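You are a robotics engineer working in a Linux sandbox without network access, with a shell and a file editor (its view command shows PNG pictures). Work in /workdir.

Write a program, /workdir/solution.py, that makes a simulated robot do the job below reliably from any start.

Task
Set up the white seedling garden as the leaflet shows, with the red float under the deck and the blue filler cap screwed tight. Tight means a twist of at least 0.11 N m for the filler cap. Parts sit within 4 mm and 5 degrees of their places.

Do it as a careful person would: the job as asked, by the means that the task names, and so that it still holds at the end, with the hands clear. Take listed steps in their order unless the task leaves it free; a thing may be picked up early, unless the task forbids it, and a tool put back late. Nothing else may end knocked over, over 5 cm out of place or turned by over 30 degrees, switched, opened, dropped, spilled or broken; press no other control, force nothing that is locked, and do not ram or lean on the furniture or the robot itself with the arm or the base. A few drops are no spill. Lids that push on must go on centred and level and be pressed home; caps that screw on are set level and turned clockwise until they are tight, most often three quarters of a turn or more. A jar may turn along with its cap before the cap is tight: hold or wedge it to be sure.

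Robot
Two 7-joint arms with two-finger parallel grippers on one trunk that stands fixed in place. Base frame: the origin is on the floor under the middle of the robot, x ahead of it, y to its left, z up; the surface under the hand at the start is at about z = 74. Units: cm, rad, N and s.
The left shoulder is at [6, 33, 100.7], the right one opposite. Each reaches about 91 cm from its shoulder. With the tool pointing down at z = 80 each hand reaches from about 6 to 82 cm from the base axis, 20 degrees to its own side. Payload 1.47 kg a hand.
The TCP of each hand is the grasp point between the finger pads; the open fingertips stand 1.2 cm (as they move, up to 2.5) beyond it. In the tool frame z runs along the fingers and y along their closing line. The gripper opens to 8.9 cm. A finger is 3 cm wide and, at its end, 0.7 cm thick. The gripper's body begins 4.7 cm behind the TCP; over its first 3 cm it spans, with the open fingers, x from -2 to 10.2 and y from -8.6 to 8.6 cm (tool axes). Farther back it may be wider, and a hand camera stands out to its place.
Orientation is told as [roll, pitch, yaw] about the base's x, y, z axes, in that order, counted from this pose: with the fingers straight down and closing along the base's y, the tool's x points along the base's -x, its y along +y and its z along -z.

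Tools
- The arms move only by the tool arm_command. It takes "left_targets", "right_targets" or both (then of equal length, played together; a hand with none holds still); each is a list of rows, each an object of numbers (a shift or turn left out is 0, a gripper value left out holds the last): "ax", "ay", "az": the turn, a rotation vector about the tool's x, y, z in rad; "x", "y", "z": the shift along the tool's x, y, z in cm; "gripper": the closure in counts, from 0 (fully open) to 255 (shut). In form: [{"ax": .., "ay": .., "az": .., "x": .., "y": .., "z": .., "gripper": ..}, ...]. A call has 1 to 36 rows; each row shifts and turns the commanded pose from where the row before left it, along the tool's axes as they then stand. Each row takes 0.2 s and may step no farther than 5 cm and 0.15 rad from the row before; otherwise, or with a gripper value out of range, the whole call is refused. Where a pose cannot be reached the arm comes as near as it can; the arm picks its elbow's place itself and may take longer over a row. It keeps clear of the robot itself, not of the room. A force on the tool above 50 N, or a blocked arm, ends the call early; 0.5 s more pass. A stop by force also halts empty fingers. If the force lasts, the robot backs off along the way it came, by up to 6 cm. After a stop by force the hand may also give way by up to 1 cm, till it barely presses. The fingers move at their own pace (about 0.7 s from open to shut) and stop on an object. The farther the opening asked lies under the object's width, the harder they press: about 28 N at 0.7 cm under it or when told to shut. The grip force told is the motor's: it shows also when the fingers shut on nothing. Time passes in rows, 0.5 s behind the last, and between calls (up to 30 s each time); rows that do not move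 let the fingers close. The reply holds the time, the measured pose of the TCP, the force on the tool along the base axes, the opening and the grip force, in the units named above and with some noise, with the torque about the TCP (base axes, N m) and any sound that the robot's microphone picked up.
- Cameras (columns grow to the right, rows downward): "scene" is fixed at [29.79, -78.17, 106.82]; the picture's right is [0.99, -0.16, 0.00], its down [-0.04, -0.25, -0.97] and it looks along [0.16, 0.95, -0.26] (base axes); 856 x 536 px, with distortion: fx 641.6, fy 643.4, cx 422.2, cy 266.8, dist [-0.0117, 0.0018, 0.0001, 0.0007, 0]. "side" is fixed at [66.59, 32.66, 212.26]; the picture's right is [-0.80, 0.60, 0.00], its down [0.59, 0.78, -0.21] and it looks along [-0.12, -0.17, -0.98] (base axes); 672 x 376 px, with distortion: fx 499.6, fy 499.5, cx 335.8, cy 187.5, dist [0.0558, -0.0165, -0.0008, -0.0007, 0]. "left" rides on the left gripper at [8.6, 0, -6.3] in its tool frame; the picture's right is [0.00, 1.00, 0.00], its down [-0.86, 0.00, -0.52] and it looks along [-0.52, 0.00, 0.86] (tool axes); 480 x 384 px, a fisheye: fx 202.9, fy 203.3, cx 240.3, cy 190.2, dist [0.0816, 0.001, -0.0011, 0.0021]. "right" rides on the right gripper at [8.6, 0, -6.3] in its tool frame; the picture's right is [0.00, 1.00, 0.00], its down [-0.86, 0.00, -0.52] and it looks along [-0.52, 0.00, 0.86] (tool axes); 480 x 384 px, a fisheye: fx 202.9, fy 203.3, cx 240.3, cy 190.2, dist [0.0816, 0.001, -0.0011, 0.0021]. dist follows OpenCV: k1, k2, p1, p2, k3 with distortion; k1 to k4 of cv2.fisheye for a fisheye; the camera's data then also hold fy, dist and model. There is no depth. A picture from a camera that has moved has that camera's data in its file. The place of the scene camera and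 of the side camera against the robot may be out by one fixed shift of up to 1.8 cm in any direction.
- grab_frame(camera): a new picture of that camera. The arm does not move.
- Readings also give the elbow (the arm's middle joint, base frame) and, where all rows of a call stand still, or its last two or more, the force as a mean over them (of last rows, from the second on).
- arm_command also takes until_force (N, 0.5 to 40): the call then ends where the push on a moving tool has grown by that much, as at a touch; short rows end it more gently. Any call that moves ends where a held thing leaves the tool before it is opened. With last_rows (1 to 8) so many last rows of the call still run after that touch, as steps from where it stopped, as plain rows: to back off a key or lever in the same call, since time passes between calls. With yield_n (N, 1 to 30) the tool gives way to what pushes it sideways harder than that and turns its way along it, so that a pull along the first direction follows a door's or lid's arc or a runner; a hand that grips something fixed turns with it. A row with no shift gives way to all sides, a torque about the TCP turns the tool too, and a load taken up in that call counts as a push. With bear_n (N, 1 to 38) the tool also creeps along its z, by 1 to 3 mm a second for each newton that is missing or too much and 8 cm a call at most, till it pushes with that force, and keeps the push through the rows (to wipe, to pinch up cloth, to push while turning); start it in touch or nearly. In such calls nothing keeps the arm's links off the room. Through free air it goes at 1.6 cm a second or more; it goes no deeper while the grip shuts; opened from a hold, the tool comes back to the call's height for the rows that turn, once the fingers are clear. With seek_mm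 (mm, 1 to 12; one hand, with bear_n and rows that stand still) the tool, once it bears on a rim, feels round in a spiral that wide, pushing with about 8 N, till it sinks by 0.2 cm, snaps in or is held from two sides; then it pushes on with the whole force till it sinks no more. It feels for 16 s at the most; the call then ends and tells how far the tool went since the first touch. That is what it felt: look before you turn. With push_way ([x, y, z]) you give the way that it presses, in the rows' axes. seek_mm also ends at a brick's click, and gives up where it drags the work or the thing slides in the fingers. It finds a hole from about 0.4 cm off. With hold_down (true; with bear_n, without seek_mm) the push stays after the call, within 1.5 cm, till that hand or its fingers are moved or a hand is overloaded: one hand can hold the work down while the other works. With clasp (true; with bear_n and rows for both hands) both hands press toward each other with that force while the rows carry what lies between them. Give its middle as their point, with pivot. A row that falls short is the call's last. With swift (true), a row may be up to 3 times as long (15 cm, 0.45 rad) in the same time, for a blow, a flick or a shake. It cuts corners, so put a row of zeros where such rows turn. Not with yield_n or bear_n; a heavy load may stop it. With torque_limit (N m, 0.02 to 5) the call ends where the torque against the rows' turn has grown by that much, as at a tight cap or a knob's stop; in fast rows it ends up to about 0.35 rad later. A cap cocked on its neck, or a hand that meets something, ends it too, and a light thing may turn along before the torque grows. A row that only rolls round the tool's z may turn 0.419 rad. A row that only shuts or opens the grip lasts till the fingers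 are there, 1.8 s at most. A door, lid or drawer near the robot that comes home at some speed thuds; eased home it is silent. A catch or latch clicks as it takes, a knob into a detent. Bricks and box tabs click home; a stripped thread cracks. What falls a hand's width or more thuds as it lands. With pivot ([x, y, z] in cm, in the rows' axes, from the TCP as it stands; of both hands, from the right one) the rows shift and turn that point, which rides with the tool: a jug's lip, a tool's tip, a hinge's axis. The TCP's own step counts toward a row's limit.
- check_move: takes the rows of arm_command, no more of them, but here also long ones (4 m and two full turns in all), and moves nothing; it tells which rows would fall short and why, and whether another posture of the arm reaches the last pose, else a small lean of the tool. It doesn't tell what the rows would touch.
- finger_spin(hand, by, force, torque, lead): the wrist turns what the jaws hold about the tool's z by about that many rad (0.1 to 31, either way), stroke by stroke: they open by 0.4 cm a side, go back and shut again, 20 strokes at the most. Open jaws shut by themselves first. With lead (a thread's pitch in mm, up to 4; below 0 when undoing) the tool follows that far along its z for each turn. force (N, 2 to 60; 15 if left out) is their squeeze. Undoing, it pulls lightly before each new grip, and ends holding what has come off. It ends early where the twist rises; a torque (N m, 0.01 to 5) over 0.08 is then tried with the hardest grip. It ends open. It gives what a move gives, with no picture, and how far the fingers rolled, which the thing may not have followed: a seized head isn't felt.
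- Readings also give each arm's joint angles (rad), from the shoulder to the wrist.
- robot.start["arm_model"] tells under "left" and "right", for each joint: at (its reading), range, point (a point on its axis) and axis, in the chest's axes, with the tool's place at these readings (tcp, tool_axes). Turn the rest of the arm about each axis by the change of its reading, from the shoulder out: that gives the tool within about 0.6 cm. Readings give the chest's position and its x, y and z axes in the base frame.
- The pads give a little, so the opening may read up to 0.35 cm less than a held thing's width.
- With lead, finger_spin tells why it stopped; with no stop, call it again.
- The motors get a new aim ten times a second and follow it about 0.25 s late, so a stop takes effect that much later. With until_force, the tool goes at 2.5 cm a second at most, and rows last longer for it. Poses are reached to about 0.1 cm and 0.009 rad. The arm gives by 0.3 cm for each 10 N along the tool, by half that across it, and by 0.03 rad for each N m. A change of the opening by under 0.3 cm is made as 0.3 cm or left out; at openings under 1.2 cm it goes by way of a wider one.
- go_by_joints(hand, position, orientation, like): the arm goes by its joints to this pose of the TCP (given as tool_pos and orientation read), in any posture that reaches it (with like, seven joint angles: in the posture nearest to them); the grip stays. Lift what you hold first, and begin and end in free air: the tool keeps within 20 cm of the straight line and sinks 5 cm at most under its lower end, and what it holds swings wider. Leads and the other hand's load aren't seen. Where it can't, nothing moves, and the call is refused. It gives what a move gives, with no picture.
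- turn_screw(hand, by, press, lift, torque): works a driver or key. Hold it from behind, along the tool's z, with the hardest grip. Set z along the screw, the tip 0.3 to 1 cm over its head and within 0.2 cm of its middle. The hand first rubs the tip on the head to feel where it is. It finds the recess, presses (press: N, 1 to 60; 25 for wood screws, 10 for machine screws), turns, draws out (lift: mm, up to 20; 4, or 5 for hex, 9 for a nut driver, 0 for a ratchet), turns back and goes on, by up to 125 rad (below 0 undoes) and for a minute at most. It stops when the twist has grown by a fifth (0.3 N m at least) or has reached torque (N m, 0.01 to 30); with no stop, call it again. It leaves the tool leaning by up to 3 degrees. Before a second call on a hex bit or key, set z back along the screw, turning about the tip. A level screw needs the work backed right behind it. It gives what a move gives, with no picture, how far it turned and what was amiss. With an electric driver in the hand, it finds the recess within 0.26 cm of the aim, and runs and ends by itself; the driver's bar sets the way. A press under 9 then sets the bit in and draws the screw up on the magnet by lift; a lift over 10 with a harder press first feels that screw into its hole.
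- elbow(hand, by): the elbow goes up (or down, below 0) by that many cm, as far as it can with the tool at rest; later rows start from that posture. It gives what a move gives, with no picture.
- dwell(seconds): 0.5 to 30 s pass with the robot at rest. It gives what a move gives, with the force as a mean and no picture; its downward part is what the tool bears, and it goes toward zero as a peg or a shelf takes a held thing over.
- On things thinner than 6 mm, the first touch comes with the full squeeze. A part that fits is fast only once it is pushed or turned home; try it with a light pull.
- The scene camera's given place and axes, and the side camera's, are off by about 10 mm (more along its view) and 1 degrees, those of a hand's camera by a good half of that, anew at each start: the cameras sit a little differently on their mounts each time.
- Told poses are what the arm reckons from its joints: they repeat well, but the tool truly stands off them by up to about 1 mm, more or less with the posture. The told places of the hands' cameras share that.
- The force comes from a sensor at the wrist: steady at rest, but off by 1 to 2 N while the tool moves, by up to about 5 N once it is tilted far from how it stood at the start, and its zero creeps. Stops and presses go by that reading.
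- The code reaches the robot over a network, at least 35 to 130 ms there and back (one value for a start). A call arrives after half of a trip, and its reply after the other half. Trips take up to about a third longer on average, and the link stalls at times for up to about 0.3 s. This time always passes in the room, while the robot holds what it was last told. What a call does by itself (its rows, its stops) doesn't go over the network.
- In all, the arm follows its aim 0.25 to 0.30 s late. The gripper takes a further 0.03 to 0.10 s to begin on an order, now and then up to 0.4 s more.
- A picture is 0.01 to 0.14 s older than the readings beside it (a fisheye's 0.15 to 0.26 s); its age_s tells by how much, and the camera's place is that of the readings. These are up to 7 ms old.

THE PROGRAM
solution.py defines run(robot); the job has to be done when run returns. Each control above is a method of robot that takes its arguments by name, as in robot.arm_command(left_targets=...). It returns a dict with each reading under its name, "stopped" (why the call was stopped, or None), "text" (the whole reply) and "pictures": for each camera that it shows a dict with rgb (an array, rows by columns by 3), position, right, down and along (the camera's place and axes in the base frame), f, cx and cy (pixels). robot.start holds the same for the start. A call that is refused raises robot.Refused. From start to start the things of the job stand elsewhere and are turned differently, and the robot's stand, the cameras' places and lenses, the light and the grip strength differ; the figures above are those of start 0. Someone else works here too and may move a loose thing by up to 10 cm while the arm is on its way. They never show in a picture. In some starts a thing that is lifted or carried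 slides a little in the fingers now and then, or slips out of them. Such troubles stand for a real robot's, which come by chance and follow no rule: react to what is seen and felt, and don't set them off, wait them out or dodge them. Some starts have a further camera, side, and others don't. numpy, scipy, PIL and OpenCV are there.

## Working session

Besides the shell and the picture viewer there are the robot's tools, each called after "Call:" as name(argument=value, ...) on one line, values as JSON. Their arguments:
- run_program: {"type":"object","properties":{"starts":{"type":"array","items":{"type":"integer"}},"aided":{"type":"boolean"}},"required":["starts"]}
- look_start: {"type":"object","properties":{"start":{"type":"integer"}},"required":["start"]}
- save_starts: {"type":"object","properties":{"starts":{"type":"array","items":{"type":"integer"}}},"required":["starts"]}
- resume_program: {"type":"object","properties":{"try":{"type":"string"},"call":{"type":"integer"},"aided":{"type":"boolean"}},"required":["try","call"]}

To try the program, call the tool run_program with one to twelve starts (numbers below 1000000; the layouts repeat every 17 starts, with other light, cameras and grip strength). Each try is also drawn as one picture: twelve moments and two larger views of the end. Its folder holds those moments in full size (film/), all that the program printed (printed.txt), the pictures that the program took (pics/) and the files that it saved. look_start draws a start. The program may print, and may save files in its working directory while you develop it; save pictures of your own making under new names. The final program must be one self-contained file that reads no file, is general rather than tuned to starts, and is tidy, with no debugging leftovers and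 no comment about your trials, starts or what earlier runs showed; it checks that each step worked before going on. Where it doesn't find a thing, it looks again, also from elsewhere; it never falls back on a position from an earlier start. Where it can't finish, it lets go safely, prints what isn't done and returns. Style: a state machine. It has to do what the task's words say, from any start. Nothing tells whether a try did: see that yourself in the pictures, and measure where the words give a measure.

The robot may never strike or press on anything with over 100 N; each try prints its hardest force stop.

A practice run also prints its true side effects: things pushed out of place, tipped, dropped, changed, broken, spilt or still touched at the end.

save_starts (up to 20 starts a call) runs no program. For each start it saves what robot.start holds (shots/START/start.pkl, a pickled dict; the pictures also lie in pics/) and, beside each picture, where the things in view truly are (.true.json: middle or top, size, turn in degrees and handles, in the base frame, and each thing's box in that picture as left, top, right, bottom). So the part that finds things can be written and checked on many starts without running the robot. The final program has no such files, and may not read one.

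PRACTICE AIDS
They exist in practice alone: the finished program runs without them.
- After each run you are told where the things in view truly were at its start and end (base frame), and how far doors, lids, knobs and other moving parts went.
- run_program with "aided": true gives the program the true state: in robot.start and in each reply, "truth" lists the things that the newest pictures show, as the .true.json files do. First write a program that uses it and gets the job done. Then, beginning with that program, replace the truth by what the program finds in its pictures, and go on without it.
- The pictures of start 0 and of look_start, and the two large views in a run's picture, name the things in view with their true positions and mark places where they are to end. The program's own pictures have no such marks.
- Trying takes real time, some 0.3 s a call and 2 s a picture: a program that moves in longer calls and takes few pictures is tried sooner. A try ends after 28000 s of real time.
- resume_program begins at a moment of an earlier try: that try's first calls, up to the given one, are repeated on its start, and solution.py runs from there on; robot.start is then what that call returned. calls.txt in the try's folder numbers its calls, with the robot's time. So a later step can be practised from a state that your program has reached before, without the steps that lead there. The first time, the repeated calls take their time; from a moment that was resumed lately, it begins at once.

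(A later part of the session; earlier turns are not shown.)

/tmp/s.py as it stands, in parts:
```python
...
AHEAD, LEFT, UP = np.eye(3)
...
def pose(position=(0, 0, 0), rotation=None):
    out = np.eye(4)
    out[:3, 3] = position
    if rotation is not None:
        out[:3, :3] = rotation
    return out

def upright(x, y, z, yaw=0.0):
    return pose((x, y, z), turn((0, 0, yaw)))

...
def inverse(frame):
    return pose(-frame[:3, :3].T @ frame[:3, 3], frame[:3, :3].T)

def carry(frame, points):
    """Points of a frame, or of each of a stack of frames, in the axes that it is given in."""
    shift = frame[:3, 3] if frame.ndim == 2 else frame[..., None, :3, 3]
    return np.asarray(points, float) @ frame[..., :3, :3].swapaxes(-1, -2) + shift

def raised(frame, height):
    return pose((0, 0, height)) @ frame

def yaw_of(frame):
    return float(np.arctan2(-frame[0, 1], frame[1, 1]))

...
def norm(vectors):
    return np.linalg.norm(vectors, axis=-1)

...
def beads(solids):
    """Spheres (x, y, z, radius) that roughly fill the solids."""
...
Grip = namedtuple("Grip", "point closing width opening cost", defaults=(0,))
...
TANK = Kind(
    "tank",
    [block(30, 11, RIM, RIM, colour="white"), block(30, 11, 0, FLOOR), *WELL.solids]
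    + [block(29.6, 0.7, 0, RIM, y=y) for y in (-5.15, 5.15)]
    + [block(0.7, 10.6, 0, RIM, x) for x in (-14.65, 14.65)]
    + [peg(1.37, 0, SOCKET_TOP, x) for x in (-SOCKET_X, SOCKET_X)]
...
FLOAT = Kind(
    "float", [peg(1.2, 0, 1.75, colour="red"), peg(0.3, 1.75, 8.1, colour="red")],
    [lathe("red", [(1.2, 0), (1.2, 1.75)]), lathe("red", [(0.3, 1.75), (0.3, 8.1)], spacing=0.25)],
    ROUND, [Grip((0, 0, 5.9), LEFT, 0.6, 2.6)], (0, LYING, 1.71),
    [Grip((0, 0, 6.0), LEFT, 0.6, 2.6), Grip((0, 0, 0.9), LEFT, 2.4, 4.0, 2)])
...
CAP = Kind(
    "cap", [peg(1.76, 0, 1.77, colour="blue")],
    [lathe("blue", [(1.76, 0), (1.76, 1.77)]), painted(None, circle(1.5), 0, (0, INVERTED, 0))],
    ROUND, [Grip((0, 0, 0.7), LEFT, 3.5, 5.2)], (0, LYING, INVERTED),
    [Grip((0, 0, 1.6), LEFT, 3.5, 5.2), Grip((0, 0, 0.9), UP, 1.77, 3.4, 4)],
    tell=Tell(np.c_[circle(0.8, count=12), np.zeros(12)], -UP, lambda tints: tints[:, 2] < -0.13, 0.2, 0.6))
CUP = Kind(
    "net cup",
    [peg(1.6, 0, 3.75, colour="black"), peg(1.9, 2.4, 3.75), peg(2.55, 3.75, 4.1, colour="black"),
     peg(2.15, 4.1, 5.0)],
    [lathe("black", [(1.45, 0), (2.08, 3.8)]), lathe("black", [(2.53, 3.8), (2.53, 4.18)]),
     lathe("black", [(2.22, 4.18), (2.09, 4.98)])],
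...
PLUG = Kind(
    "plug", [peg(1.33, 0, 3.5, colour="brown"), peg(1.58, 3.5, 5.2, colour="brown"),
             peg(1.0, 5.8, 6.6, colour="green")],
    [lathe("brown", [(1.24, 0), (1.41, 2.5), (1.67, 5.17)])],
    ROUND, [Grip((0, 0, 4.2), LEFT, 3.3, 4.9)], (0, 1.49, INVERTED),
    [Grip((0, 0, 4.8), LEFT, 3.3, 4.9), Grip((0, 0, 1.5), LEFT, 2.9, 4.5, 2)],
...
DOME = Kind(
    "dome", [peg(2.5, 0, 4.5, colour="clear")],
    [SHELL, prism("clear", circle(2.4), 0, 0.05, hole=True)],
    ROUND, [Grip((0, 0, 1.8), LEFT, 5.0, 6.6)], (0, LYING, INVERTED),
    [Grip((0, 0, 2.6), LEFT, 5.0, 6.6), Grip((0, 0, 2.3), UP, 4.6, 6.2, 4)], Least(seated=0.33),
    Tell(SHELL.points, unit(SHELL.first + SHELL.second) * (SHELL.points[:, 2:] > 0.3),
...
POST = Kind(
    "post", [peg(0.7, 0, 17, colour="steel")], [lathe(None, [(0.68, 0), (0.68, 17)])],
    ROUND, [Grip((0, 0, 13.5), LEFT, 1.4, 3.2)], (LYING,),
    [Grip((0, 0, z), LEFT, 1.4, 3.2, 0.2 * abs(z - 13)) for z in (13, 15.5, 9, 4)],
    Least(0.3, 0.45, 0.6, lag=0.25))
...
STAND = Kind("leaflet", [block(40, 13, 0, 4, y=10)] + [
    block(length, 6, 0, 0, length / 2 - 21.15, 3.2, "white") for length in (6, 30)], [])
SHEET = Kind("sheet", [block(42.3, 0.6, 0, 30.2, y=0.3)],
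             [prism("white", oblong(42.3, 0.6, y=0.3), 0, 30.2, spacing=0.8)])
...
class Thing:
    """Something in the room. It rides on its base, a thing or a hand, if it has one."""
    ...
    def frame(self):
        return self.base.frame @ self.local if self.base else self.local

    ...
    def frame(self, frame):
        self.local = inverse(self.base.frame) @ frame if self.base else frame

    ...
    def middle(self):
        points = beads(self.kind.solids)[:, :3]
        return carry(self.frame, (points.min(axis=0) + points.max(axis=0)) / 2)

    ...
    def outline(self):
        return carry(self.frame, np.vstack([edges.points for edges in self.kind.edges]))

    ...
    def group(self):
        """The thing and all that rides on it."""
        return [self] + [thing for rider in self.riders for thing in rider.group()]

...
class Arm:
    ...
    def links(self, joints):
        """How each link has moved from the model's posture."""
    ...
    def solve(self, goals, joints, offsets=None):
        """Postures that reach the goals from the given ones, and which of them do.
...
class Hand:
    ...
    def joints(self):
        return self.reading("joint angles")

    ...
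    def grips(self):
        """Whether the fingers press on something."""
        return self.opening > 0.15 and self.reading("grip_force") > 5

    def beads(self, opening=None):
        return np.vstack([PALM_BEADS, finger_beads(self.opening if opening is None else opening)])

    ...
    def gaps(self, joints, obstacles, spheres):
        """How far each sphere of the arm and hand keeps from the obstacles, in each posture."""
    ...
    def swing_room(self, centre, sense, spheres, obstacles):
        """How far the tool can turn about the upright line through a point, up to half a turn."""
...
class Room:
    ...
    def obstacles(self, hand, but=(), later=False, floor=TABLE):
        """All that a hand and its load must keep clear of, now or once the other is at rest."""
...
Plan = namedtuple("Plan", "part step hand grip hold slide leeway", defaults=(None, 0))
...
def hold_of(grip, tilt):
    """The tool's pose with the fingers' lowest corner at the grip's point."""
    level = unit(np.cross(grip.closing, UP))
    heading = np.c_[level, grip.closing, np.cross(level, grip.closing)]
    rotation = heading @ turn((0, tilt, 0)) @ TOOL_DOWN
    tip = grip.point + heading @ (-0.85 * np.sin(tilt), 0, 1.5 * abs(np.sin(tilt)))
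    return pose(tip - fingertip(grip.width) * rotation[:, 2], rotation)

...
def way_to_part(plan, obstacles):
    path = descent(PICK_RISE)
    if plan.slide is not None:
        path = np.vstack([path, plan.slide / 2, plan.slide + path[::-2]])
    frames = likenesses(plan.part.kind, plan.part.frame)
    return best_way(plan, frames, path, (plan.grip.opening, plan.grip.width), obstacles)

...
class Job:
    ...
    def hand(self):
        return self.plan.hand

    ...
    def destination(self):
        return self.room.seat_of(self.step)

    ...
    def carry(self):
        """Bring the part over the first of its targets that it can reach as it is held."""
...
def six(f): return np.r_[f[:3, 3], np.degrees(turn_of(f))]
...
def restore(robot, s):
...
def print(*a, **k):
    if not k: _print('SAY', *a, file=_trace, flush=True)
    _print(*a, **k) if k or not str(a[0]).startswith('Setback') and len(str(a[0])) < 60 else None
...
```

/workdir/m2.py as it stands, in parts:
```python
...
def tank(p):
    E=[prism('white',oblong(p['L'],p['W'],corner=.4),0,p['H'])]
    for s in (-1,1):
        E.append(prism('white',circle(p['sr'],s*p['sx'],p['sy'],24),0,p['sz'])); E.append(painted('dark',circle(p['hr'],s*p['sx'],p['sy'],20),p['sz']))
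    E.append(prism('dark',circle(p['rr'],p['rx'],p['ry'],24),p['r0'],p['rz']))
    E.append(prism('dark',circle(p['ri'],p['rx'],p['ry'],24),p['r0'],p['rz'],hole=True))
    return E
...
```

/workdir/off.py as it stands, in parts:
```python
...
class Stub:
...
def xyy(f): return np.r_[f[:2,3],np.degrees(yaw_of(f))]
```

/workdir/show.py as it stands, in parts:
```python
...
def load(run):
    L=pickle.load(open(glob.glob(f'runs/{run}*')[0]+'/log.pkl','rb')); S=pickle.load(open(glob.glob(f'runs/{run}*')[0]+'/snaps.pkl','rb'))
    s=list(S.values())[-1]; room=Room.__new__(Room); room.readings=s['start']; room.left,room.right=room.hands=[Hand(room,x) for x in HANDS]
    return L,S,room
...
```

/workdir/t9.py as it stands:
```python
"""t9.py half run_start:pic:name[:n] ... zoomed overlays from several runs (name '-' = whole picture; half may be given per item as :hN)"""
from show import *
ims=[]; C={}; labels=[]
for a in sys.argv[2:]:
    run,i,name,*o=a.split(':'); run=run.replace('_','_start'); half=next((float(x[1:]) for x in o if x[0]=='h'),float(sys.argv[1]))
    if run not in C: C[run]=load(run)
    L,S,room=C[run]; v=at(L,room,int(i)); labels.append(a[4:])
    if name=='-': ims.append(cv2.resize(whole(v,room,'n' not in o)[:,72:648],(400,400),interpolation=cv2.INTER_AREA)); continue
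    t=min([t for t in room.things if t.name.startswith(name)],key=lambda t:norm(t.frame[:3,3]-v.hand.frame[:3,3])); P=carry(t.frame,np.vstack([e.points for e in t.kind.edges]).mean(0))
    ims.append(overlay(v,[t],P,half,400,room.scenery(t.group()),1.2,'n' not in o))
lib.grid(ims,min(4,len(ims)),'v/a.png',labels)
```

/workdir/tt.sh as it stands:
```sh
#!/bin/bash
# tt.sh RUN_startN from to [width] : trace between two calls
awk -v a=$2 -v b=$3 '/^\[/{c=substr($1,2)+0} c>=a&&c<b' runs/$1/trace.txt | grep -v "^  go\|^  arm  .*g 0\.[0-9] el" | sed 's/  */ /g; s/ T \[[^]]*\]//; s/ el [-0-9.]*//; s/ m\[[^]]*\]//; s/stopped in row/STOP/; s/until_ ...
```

View /workdir/runs/054_start275/film.png

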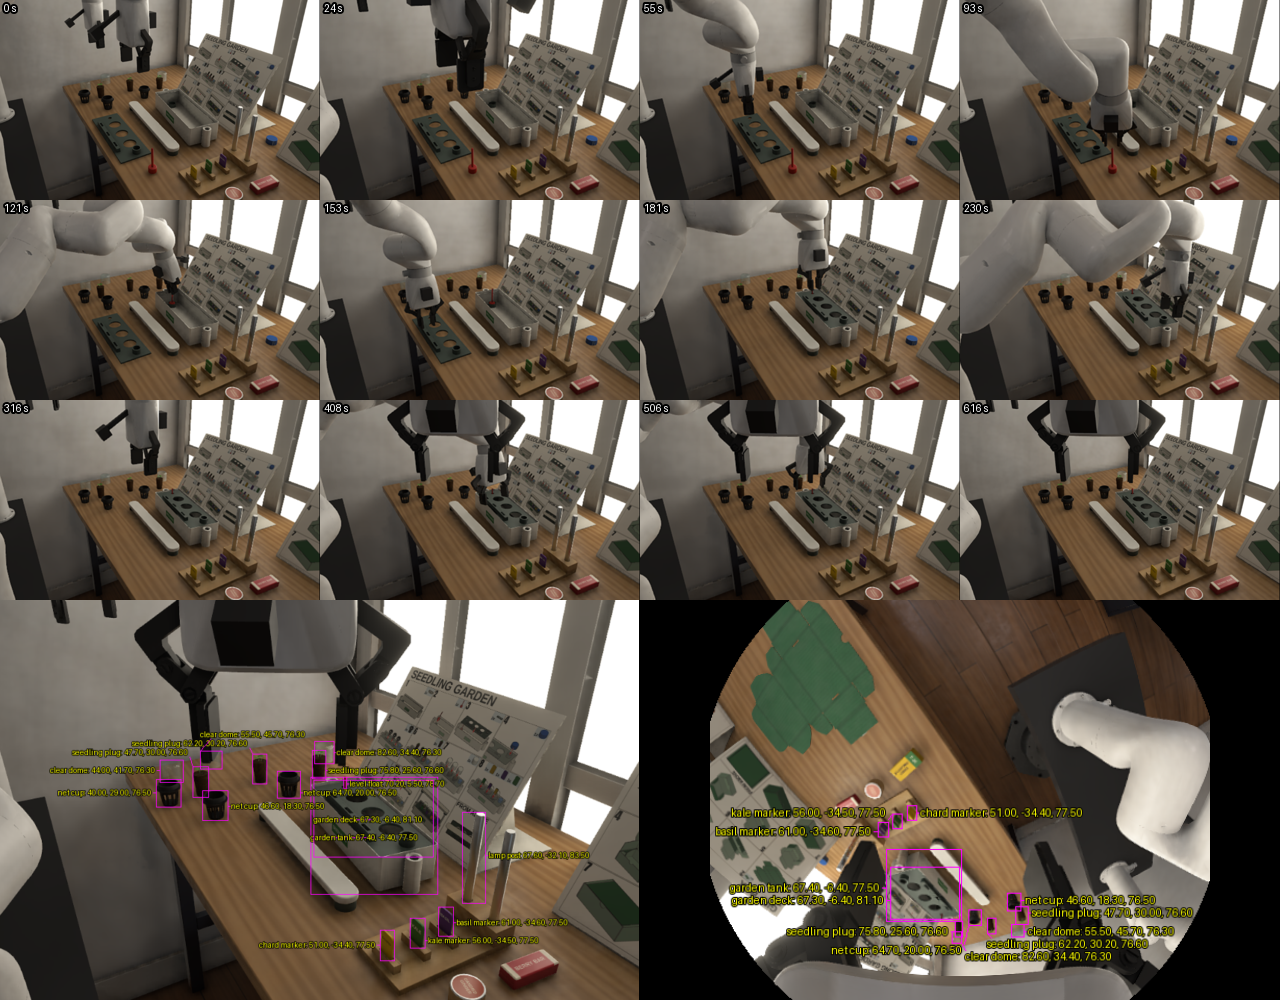

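```bash
cd /workdir; cat > b5.py <<'E'
from show import *
S=pickle.load(open('runs/054_start275/snaps.pkl','rb'))
job=restore(Stub(),S[152,'choose']); room=job.room
for t in room.things:
    if t.kind in (STAND,POST,CAP,TANK): print(t.name,xyy(t.frame), carry(t.frame,[(-21.15,0,0),(21.15,0,0)])[:,:2].ravel() if t.kind is STAND else '')
cap=[t for t in room.things if t.kind is CAP][0]; hand=room.right
print('shoulder',hand.arm.shoulder)
allthings=room.things
top=np.r_[cap.middle[:2],cap.outline[:,2].max()]
for label,keep in (('all',lambda t:True),('no posts',lambda t:t.kind is not POST),('no posts/leaflets',lambda t:t.kind not in (POST,STAND,SHEET))):
    room.things=[t for t in allthings if keep(t)]
    ob=room.obstacles(hand,[cap],later=True); out=[]
    for tilt in (0.6,0.78,0.9,1.0,1.1,1.2,1.3,-0.78,-0.9,-1.0,-1.1):
        grip=Grip(top-1.3*np.sign(tilt)*AHEAD,LEFT,0,0)
        plan=Plan(cap,None,hand,grip,inverse(upright(*cap.frame[:3,3]))@hold_of(grip,tilt),np.array([-5.,0,0]))
        w=way_to_part(plan,ob); out.append((tilt,round(float(w.cost),1)))
    print(label,out)
E
python3 b5.py; python3 t9.py 14 054_275:36:cap 054_275:37:- 054_275:41:-:n 2>&1 | tail -1
```

```text
tank [ 67.44  -6.29 -98.02] 
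post [ 67.7  -32.14 -91.67] 
post [ 67.54 -37.38 -91.67] 
leaflet [ 78.71  -3.31 -94.02] [ 80.19  17.79  77.23 -24.4 ]
leaflet [ 80.63 -59.47 -90.3 ] [ 80.74 -38.32  80.52 -80.62]
ValueError: min() iterable argument is emptyTraceback (most recent call last):
  File "/workdir/b5.py", line 6, in <module>
    cap=[t for t in room.things if t.kind is CAP][0]; hand=room.right
        ~~~~~~~~~~~~~~~~~~~~~~~~~~~~~~~~~~~~~~~~~^^^
IndexError: list index out of range
```

```bash
cd /workdir && sed -i 's/^cap=.*/cap=Thing(CAP,upright(94.74,-34.58,74)); room.missing={}; room.things.append(cap); hand=room.right/' b5.py && python3 b5.py | tail -4; python3 show.py 054_start275 35 37n
```

```text
shoulder [  6.   -33.01 100.71]
all [(0.6, inf), (0.78, inf), (0.9, inf), (1.0, inf), (1.1, inf), (1.2, inf), (1.3, inf), (-0.78, inf), (-0.9, inf), (-1.0, inf), (-1.1, inf)]
no posts [(0.6, inf), (0.78, inf), (0.9, inf), (1.0, inf), (1.1, inf), (1.2, inf), (1.3, inf), (-0.78, inf), (-0.9, inf), (-1.0, inf), (-1.1, inf)]
no posts/leaflets [(0.6, inf), (0.78, inf), (0.9, inf), (1.0, inf), (1.1, inf), (1.2, inf), (1.3, inf), (-0.78, inf), (-0.9, inf), (-1.0, inf), (-1.1, inf)]
```

View /workdir/v/a.png

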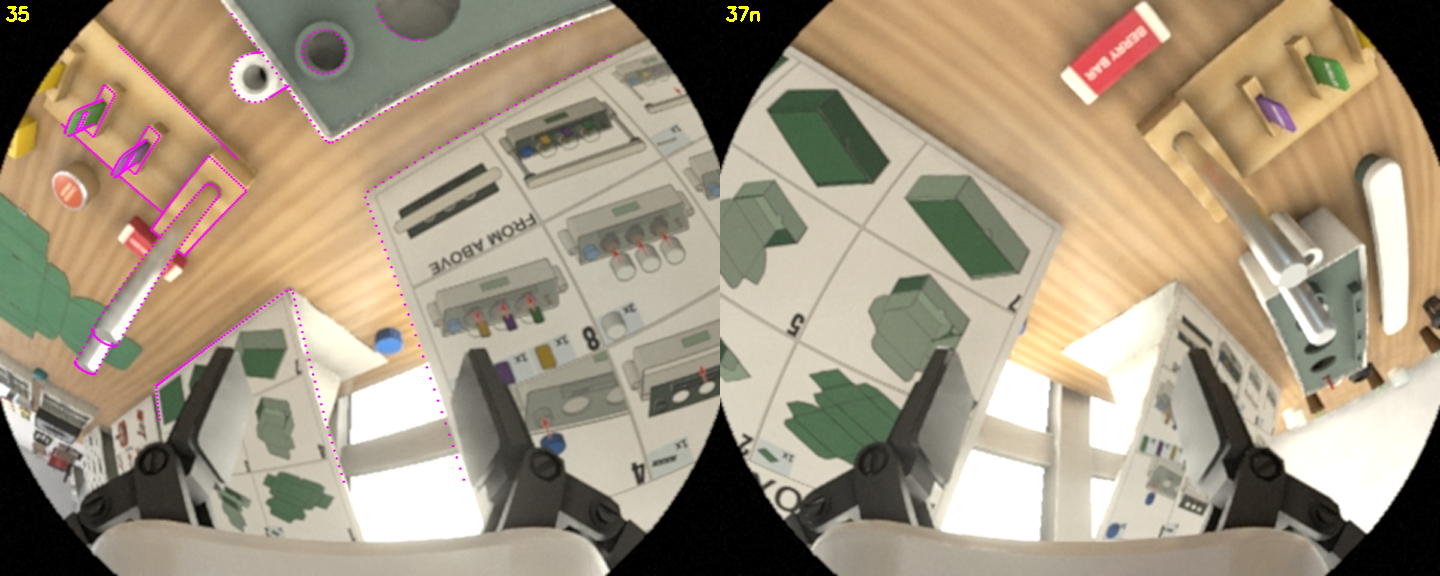

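```bash
cd /workdir && cat > b6.py <<'E'
from show import *
S=pickle.load(open('runs/054_start275/snaps.pkl','rb'))
job=restore(Stub(),S[152,'choose']); room=job.room; room.missing={}; room.things=[]
hand=room.right; ob=room.obstacles(hand,[],later=True)
print('limits',hand.arm.limits.T)
q=np.zeros((60,7)); q[:,1]=1.2; q[:,3]=np.linspace(0,1.2,60); L=hand.arm.links(q)
w=np.einsum('nij,j->ni',L[:,4,:3,:3],hand.arm.points[4])+L[:,4,:3,3]; d=norm(w-hand.arm.shoulder); print('wrist reach by q4',[(round(a,2),round(b,1)) for a,b in zip(q[::6,3],d[::6])])
for kind in (CAP,CUP,PLUG,DOME,FLOAT):
    out=[]
    for tilt in (0,0.3,0.52,0.69,0.78,0.9,1.05,1.2,1.35):
        lo=None
        for x in np.arange(70,102,0.5):
            t=Thing(kind,upright(x,-33,74)); g=kind.grips[0]
            if np.isfinite(way_to_part(Plan(t,None,hand,g,hold_of(g,tilt)),ob).cost): lo=x
        out.append(f'{tilt}:{lo}')
    print(kind.name,*out)
E
python3 b6.py
```

```text
limits [[-3.05 -2.02 -3.05 -0.05 -3.05 -1.66 -3.05]
 [ 3.05  2.06  3.05  3.16  3.05  3.11  3.05]]
wrist reach by q4 [(np.float64(0.0), np.float64(63.6)), (np.float64(0.12), np.float64(64.3)), (np.float64(0.24), np.float64(64.7)), (np.float64(0.37), np.float64(64.9)), (np.float64(0.49), np.float64(64.8)), (np.float64(0.61), np.float64(64.5)), (np.float64(0.73), np.float64(64.0)), (np.float64(0.85), np.float64(63.2)), (np.float64(0.98), np.float64(62.2)), (np.float64(1.1), np.float64(61.0))]
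cap 0:76.5 0.3:84.5 0.52:89.5 0.69:92.0 0.78:93.0 0.9:93.5 1.05:94.0 1.2:94.0 1.35:None
net cup 0:76.5 0.3:84.0 0.52:89.0 0.69:92.0 0.78:93.0 0.9:94.0 1.05:94.5 1.2:94.5 1.35:94.5
plug 0:76.0 0.3:84.0 0.52:89.0 0.69:92.5 0.78:93.5 0.9:94.5 1.05:95.0 1.2:95.0 1.35:94.5
dome 0:76.5 0.3:84.5 0.52:89.5 0.69:92.0 0.78:93.0 0.9:94.0 1.05:94.0 1.2:94.0 1.35:None
float 0:75.5 0.3:84.0 0.52:89.0 0.69:92.5 0.78:93.5 0.9:94.5 1.05:95.5 1.2:95.0 1.35:95.0
```

```bash
cd /workdir; ./tt.sh 054_start274 140 215 150 | grep -v "pic \|dwell" | head -48; grep -c "torque_limit" runs/054_start274/trace.txt; for d in runs/05[14]_start*; do echo -n "$(grep -c torque_limit $d/trace.txt) "; done
```

```text
[141] CARRY t=219
[147] AIM t=228
 fit cap 0.10 3 d [ 0.02 0. 0.03 -0. 0.05 0. ]
 best cap 0.90 31 d [ 0.23 -0. 0.54 0. 0.55 -0. ] lean 0.01
SAY Setback: the cap seems to have slid in the fingers
[149] RECOVER t=229
 arm {'uf': 8} [69.31,-22.79,91.48] F [0.4,0.5,-0.3] w 3.53 g 20.4 2.1s 
[150] EXAMINE t=231
 fit cap 0.20 35 d [ 0.07 -0.03 0.13 0.03 0.12 -0. ]
 best cap 0.84 150 d [ 0.31 -0.04 0.74 0.05 -3.47 -0.01] lean 0.06
 fit cap 0.80 28 d [ 0.01 -0. -0.01 0. 0.04 -0. ]
[166] CARRY t=253
[167] AIM t=258
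 fit cap 0.84 30 d [-0. 0.02 -0.04 -0.02 -0.01 0. ]
 fit tank 0.72 222 d [ 0.02 -0.06 -0. 0. 0. 0.13]
 arm {'uf': 4.0} [68.98,-22.98,86.75] F [0.2,0.4,-0.1] w 3.53 g 20.1 1.8s 
 fit cap 0.86 59 d [ 0. 0.02 -0.06 -0.03 0.02 0. ]
 fit tank 0.65 360 d [ 0.02 -0.02 -0. 0. 0. -0.04]
 arm {'uf': 4.0} [68.99,-22.98,86.77] F [0.2,0.2,-0.2] w 3.53 g 19.8 1.0s 
[173] SEAT t=263
 arm {'uf': 4.0} [68.92,-23.02,84.98] F [0.5,0.5,0.3] w 3.53 g 20.2 3.0s STOP 10d): the force on the tool changed by as much as was asked; the
 arm {'bear_n': 7} [68.99,-23.01,84.99] F [-2.0,0.1,6.9] w 3.53 g 20.5 2.2s 
 arm [68.93,-23.0,85.01] F [0.2,-0.1,2.6] w 3.53 g 20.4 1.0s 
[176] TIGHTEN t=269 off [ 0.02 -0.02 0.56 -0.1 0.11 -60.12]
 arm {'torque_limit': 0.15,'bear_n': 6} [69.51,-22.52,84.86] F [-3.1,-2.0,6.8] w 3.53 g 20.9 6.9s 
 arm [69.49,-22.51,84.9] F [-0.5,-2.2,-0.9] w 3.53 g 20.7 0.9s 
 arm [69.36,-22.75,84.0] F [-0.1,0.9,2.1] w 3.53 g 20.8 1.1s 
 arm {'torque_limit': 0.15,'bear_n': 6} [69.37,-22.76,83.98] F [-2.2,0.7,5.2] w 3.53 g 20.7 1.6s 
 arm [69.36,-22.77,83.98] F [0.2,0.8,0.4] w 3.53 g 20.6 0.9s 
 arm [69.32,-22.78,83.9] F [0.3,0.3,-0.2] w 3.56 g 20.3 1.6s 
 arm {'torque_limit': 0.15,'bear_n': 6} [69.34,-22.78,83.88] F [-3.3,0.2,5.7] w 3.56 g 21.1 1.4s 
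 arm [69.33,-22.79,83.88] F [-0.8,0.5,2.0] w 3.56 g 20.4 0.9s 
 arm [69.33,-22.73,83.91] F [0.0,0.2,-0.1] w 3.53 g 20.8 1.2s 
 arm {'torque_limit': 0.15,'bear_n': 6} [69.4,-22.74,83.91] F [-0.8,-0.4,5.0] w 3.53 g 20.8 1.5s 
 arm [69.4,-22.74,83.91] F [-0.5,0.1,2.0] w 3.53 g 20.7 0.8s 
 arm [69.31,-22.72,83.94] F [0.2,0.4,-0.1] w 3.49 g 20.7 1.5s 
 arm {'torque_limit': 0.15,'bear_n': 6} [69.41,-22.71,83.93] F [0.5,0.4,5.9] w 3.49 g 20.7 1.5s 
 arm [69.4,-22.72,83.93] F [-0.5,0.2,2.2] w 3.49 g 20.8 0.8s 
 arm [69.3,-22.74,83.93] F [0.1,0.1,-0.2] w 3.56 g 20.7 1.0s 
 arm {'torque_limit': 0.15,'bear_n': 6} [69.36,-22.73,83.92] F [-0.9,-0.6,5.4] w 3.56 g 20.6 1.5s 
 arm [69.36,-22.73,83.92] F [-0.5,0.0,2.1] w 3.56 g 20.6 0.8s 
 arm [69.3,-22.81,83.79] F [0.5,0.2,-0.2] w 3.53 g 20.8 1.6s 
 arm {'torque_limit': 0.15,'bear_n': 6} [69.28,-22.8,83.77] F [0.7,-0.2,5.2] w 3.53 g 20.7 1.6s 
 arm [69.28,-22.78,83.77] F [0.3,0.0,1.4] w 3.53 g 21.0 0.9s 
 arm [69.34,-22.76,83.99] F [0.3,0.2,-0.1] w 3.53 g 21.1 1.0s 
 arm {'torque_limit': 0.15,'bear_n': 6} [69.36,-22.76,83.97] F [-3.3,-0.4,6.2] w 3.53 g 20.3 1.5s 
 arm [69.36,-22.76,83.97] F [-0.2,0.0,1.7] w 3.53 g 20.8 0.8s 
 arm [69.34,-22.79,83.88] F [0.2,0.4,-0.1] w 3.56 g 21.0 1.0s 
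30
5 5 5 5 5 6 5 5 6 5 6 5 6 5 5 6 5 5 30 0 5 5 6 5 
```

```bash
cd /workdir && cat > b7.py <<'E'
from show import *
S=pickle.load(open('runs/054_start274/snaps.pkl','rb'))
job=restore(Stub(),S[176,'tighten']); room=job.room; hand=job.hand
centre=job.destination[:3,3]+0.15*UP; ob=room.obstacles(hand,room.tank.group())
print('q',hand.joints,'centre',centre,'hold',six(job.plan.hold))
for sense in (-1,1): print(sense,hand.swing_room(centre,sense,hand.beads(),ob))
# window at the standard hold
for z in (0,0.9):
  t=upright(*centre,yaw_of(job.part.frame))@job.plan.hold; t=raised(t,z); q=hand.joints[None]; out=[]
  for a in -np.arange(0,24)*0.15:
    g=pose(centre)@upright(0,0,0,a)@pose(-centre)@t
    q,good=hand.arm.solve(g[None],q); G=hand.gaps(q,ob,hand.beads()); out.append(f'{a:.1f}:{int(good[0])}/{G.min():.1f}#{G.argmin()}')
  print(z,*out)
E
python3 b7.py; awk '/TIGHTEN/{f=1} /RELEASE/{if(f)exit} f' runs/054_start274/trace.txt | grep "^  arm  " | sed 's/  */ /g' | cut -c1-30,75-140 | sed -n 1,14p
```

```text
q [ 0.15  0.64  0.01  1.5   0.02  0.95 -0.33] centre [ 69.32 -22.77  80.8 ] hold [  0.     0.     3.13   0.   180.     0.  ]
-1 -3.0
1 2.7
0 0.0:1/5.4#21 -0.1:1/5.9#21 -0.3:1/5.4#40 -0.4:1/4.8#40 -0.6:1/4.3#40 -0.8:1/3.9#40 -0.9:1/3.8#40 -1.1:1/3.9#40 -1.2:1/4.2#40 -1.3:1/4.7#40 -1.5:1/5.3#40 -1.6:1/5.4#22 -1.8:1/4.0#22 -1.9:1/2.7#22 -2.1:1/1.3#22 -2.2:1/0.0#22 -2.4:1/-0.9#22 -2.5:1/-0.9#22 -2.7:1/-0.1#22 -2.9:1/1.2#22 -3.0:1/2.5#22 -3.1:1/3.9#22 -3.3:1/5.3#22 -3.4:1/5.3#56
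0.9 0.0:1/5.7#21 -0.1:1/6.1#40 -0.3:1/5.4#40 -0.4:1/4.8#40 -0.6:1/4.3#40 -0.8:1/3.9#40 -0.9:1/3.8#40 -1.1:1/3.9#40 -1.2:1/4.2#40 -1.3:1/4.7#40 -1.5:1/5.3#40 -1.6:1/5.5#22 -1.8:1/4.1#22 -1.9:1/2.7#22 -2.1:1/1.4#22 -2.2:1/0.2#22 -2.4:1/-0.6#22 -2.5:1/-0.7#22 -2.7:1/0.1#22 -2.9:1/1.3#22 -3.0:1/2.6#22 -3.1:1/4.0#22 -3.3:1/5.3#22 -3.4:1/5.3#56
 arm [69.49,-22.51,84.9] m[-0.02,0.0] w 3.53 g 20.7 el -23.39 0.9s 
 arm [69.58,-22.38,84.98] m[0.,-0.01] w 4.32 g 0.1 el -23.4 1.0s 
 arm [69.37,-22.63,84.08] m[0.,-0.02] w 4.32 g 0.1 el -23.8 1.0s 
 arm [69.37,-22.64,84.05] m[0.,-0.02] w 4.32 g 0.2 el -23.8 0.8s 
 arm [69.37,-22.74,83.98] m[0.,-0.01] w 4.32 g 0.1 el -23.8 0.8s 
 arm [69.36,-22.75,84.0] m[0.00.0] w 3.53 g 20.8 el -23.81 1.1s 
 arm [69.36,-22.77,83.98] m[-0,-0.01] w 3.53 g 20.6 el -22.9 0.9s 
 arm [69.36,-22.77,83.97] m[ 00.02] w 4.32 g 0.1 el -22.9 1.0s 
 arm [69.37,-22.77,83.98] m[ 0,-0.02] w 4.32 g 0.1 el -22.9 0.8s 
 arm [69.35,-22.78,83.93] m[ 00,-0.01] w 4.32 g 0.0 el -23.52 1.3s 
 arm [69.33,-22.78,83.89] m[ 0.02,-0.01] w 4.32 g 0.2 el -23.52 0.8s 
 arm [69.32,-22.78,83.9] m[ 0.,-0.01] w 3.56 g 20.3 el -23.52 1.6s 
 arm [69.33,-22.79,83.88] m[-08,0.0] w 3.56 g 20.4 el -22.91 0.9s 
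 arm [69.36,-22.81,83.77] m[ 0.01,-0.02] w 4.36 g 0.0 el -22.91 1.0s 
```

```bash
cd /workdir; rm -rf src_051; cp -r src src_054
```

```text
(no output)
```

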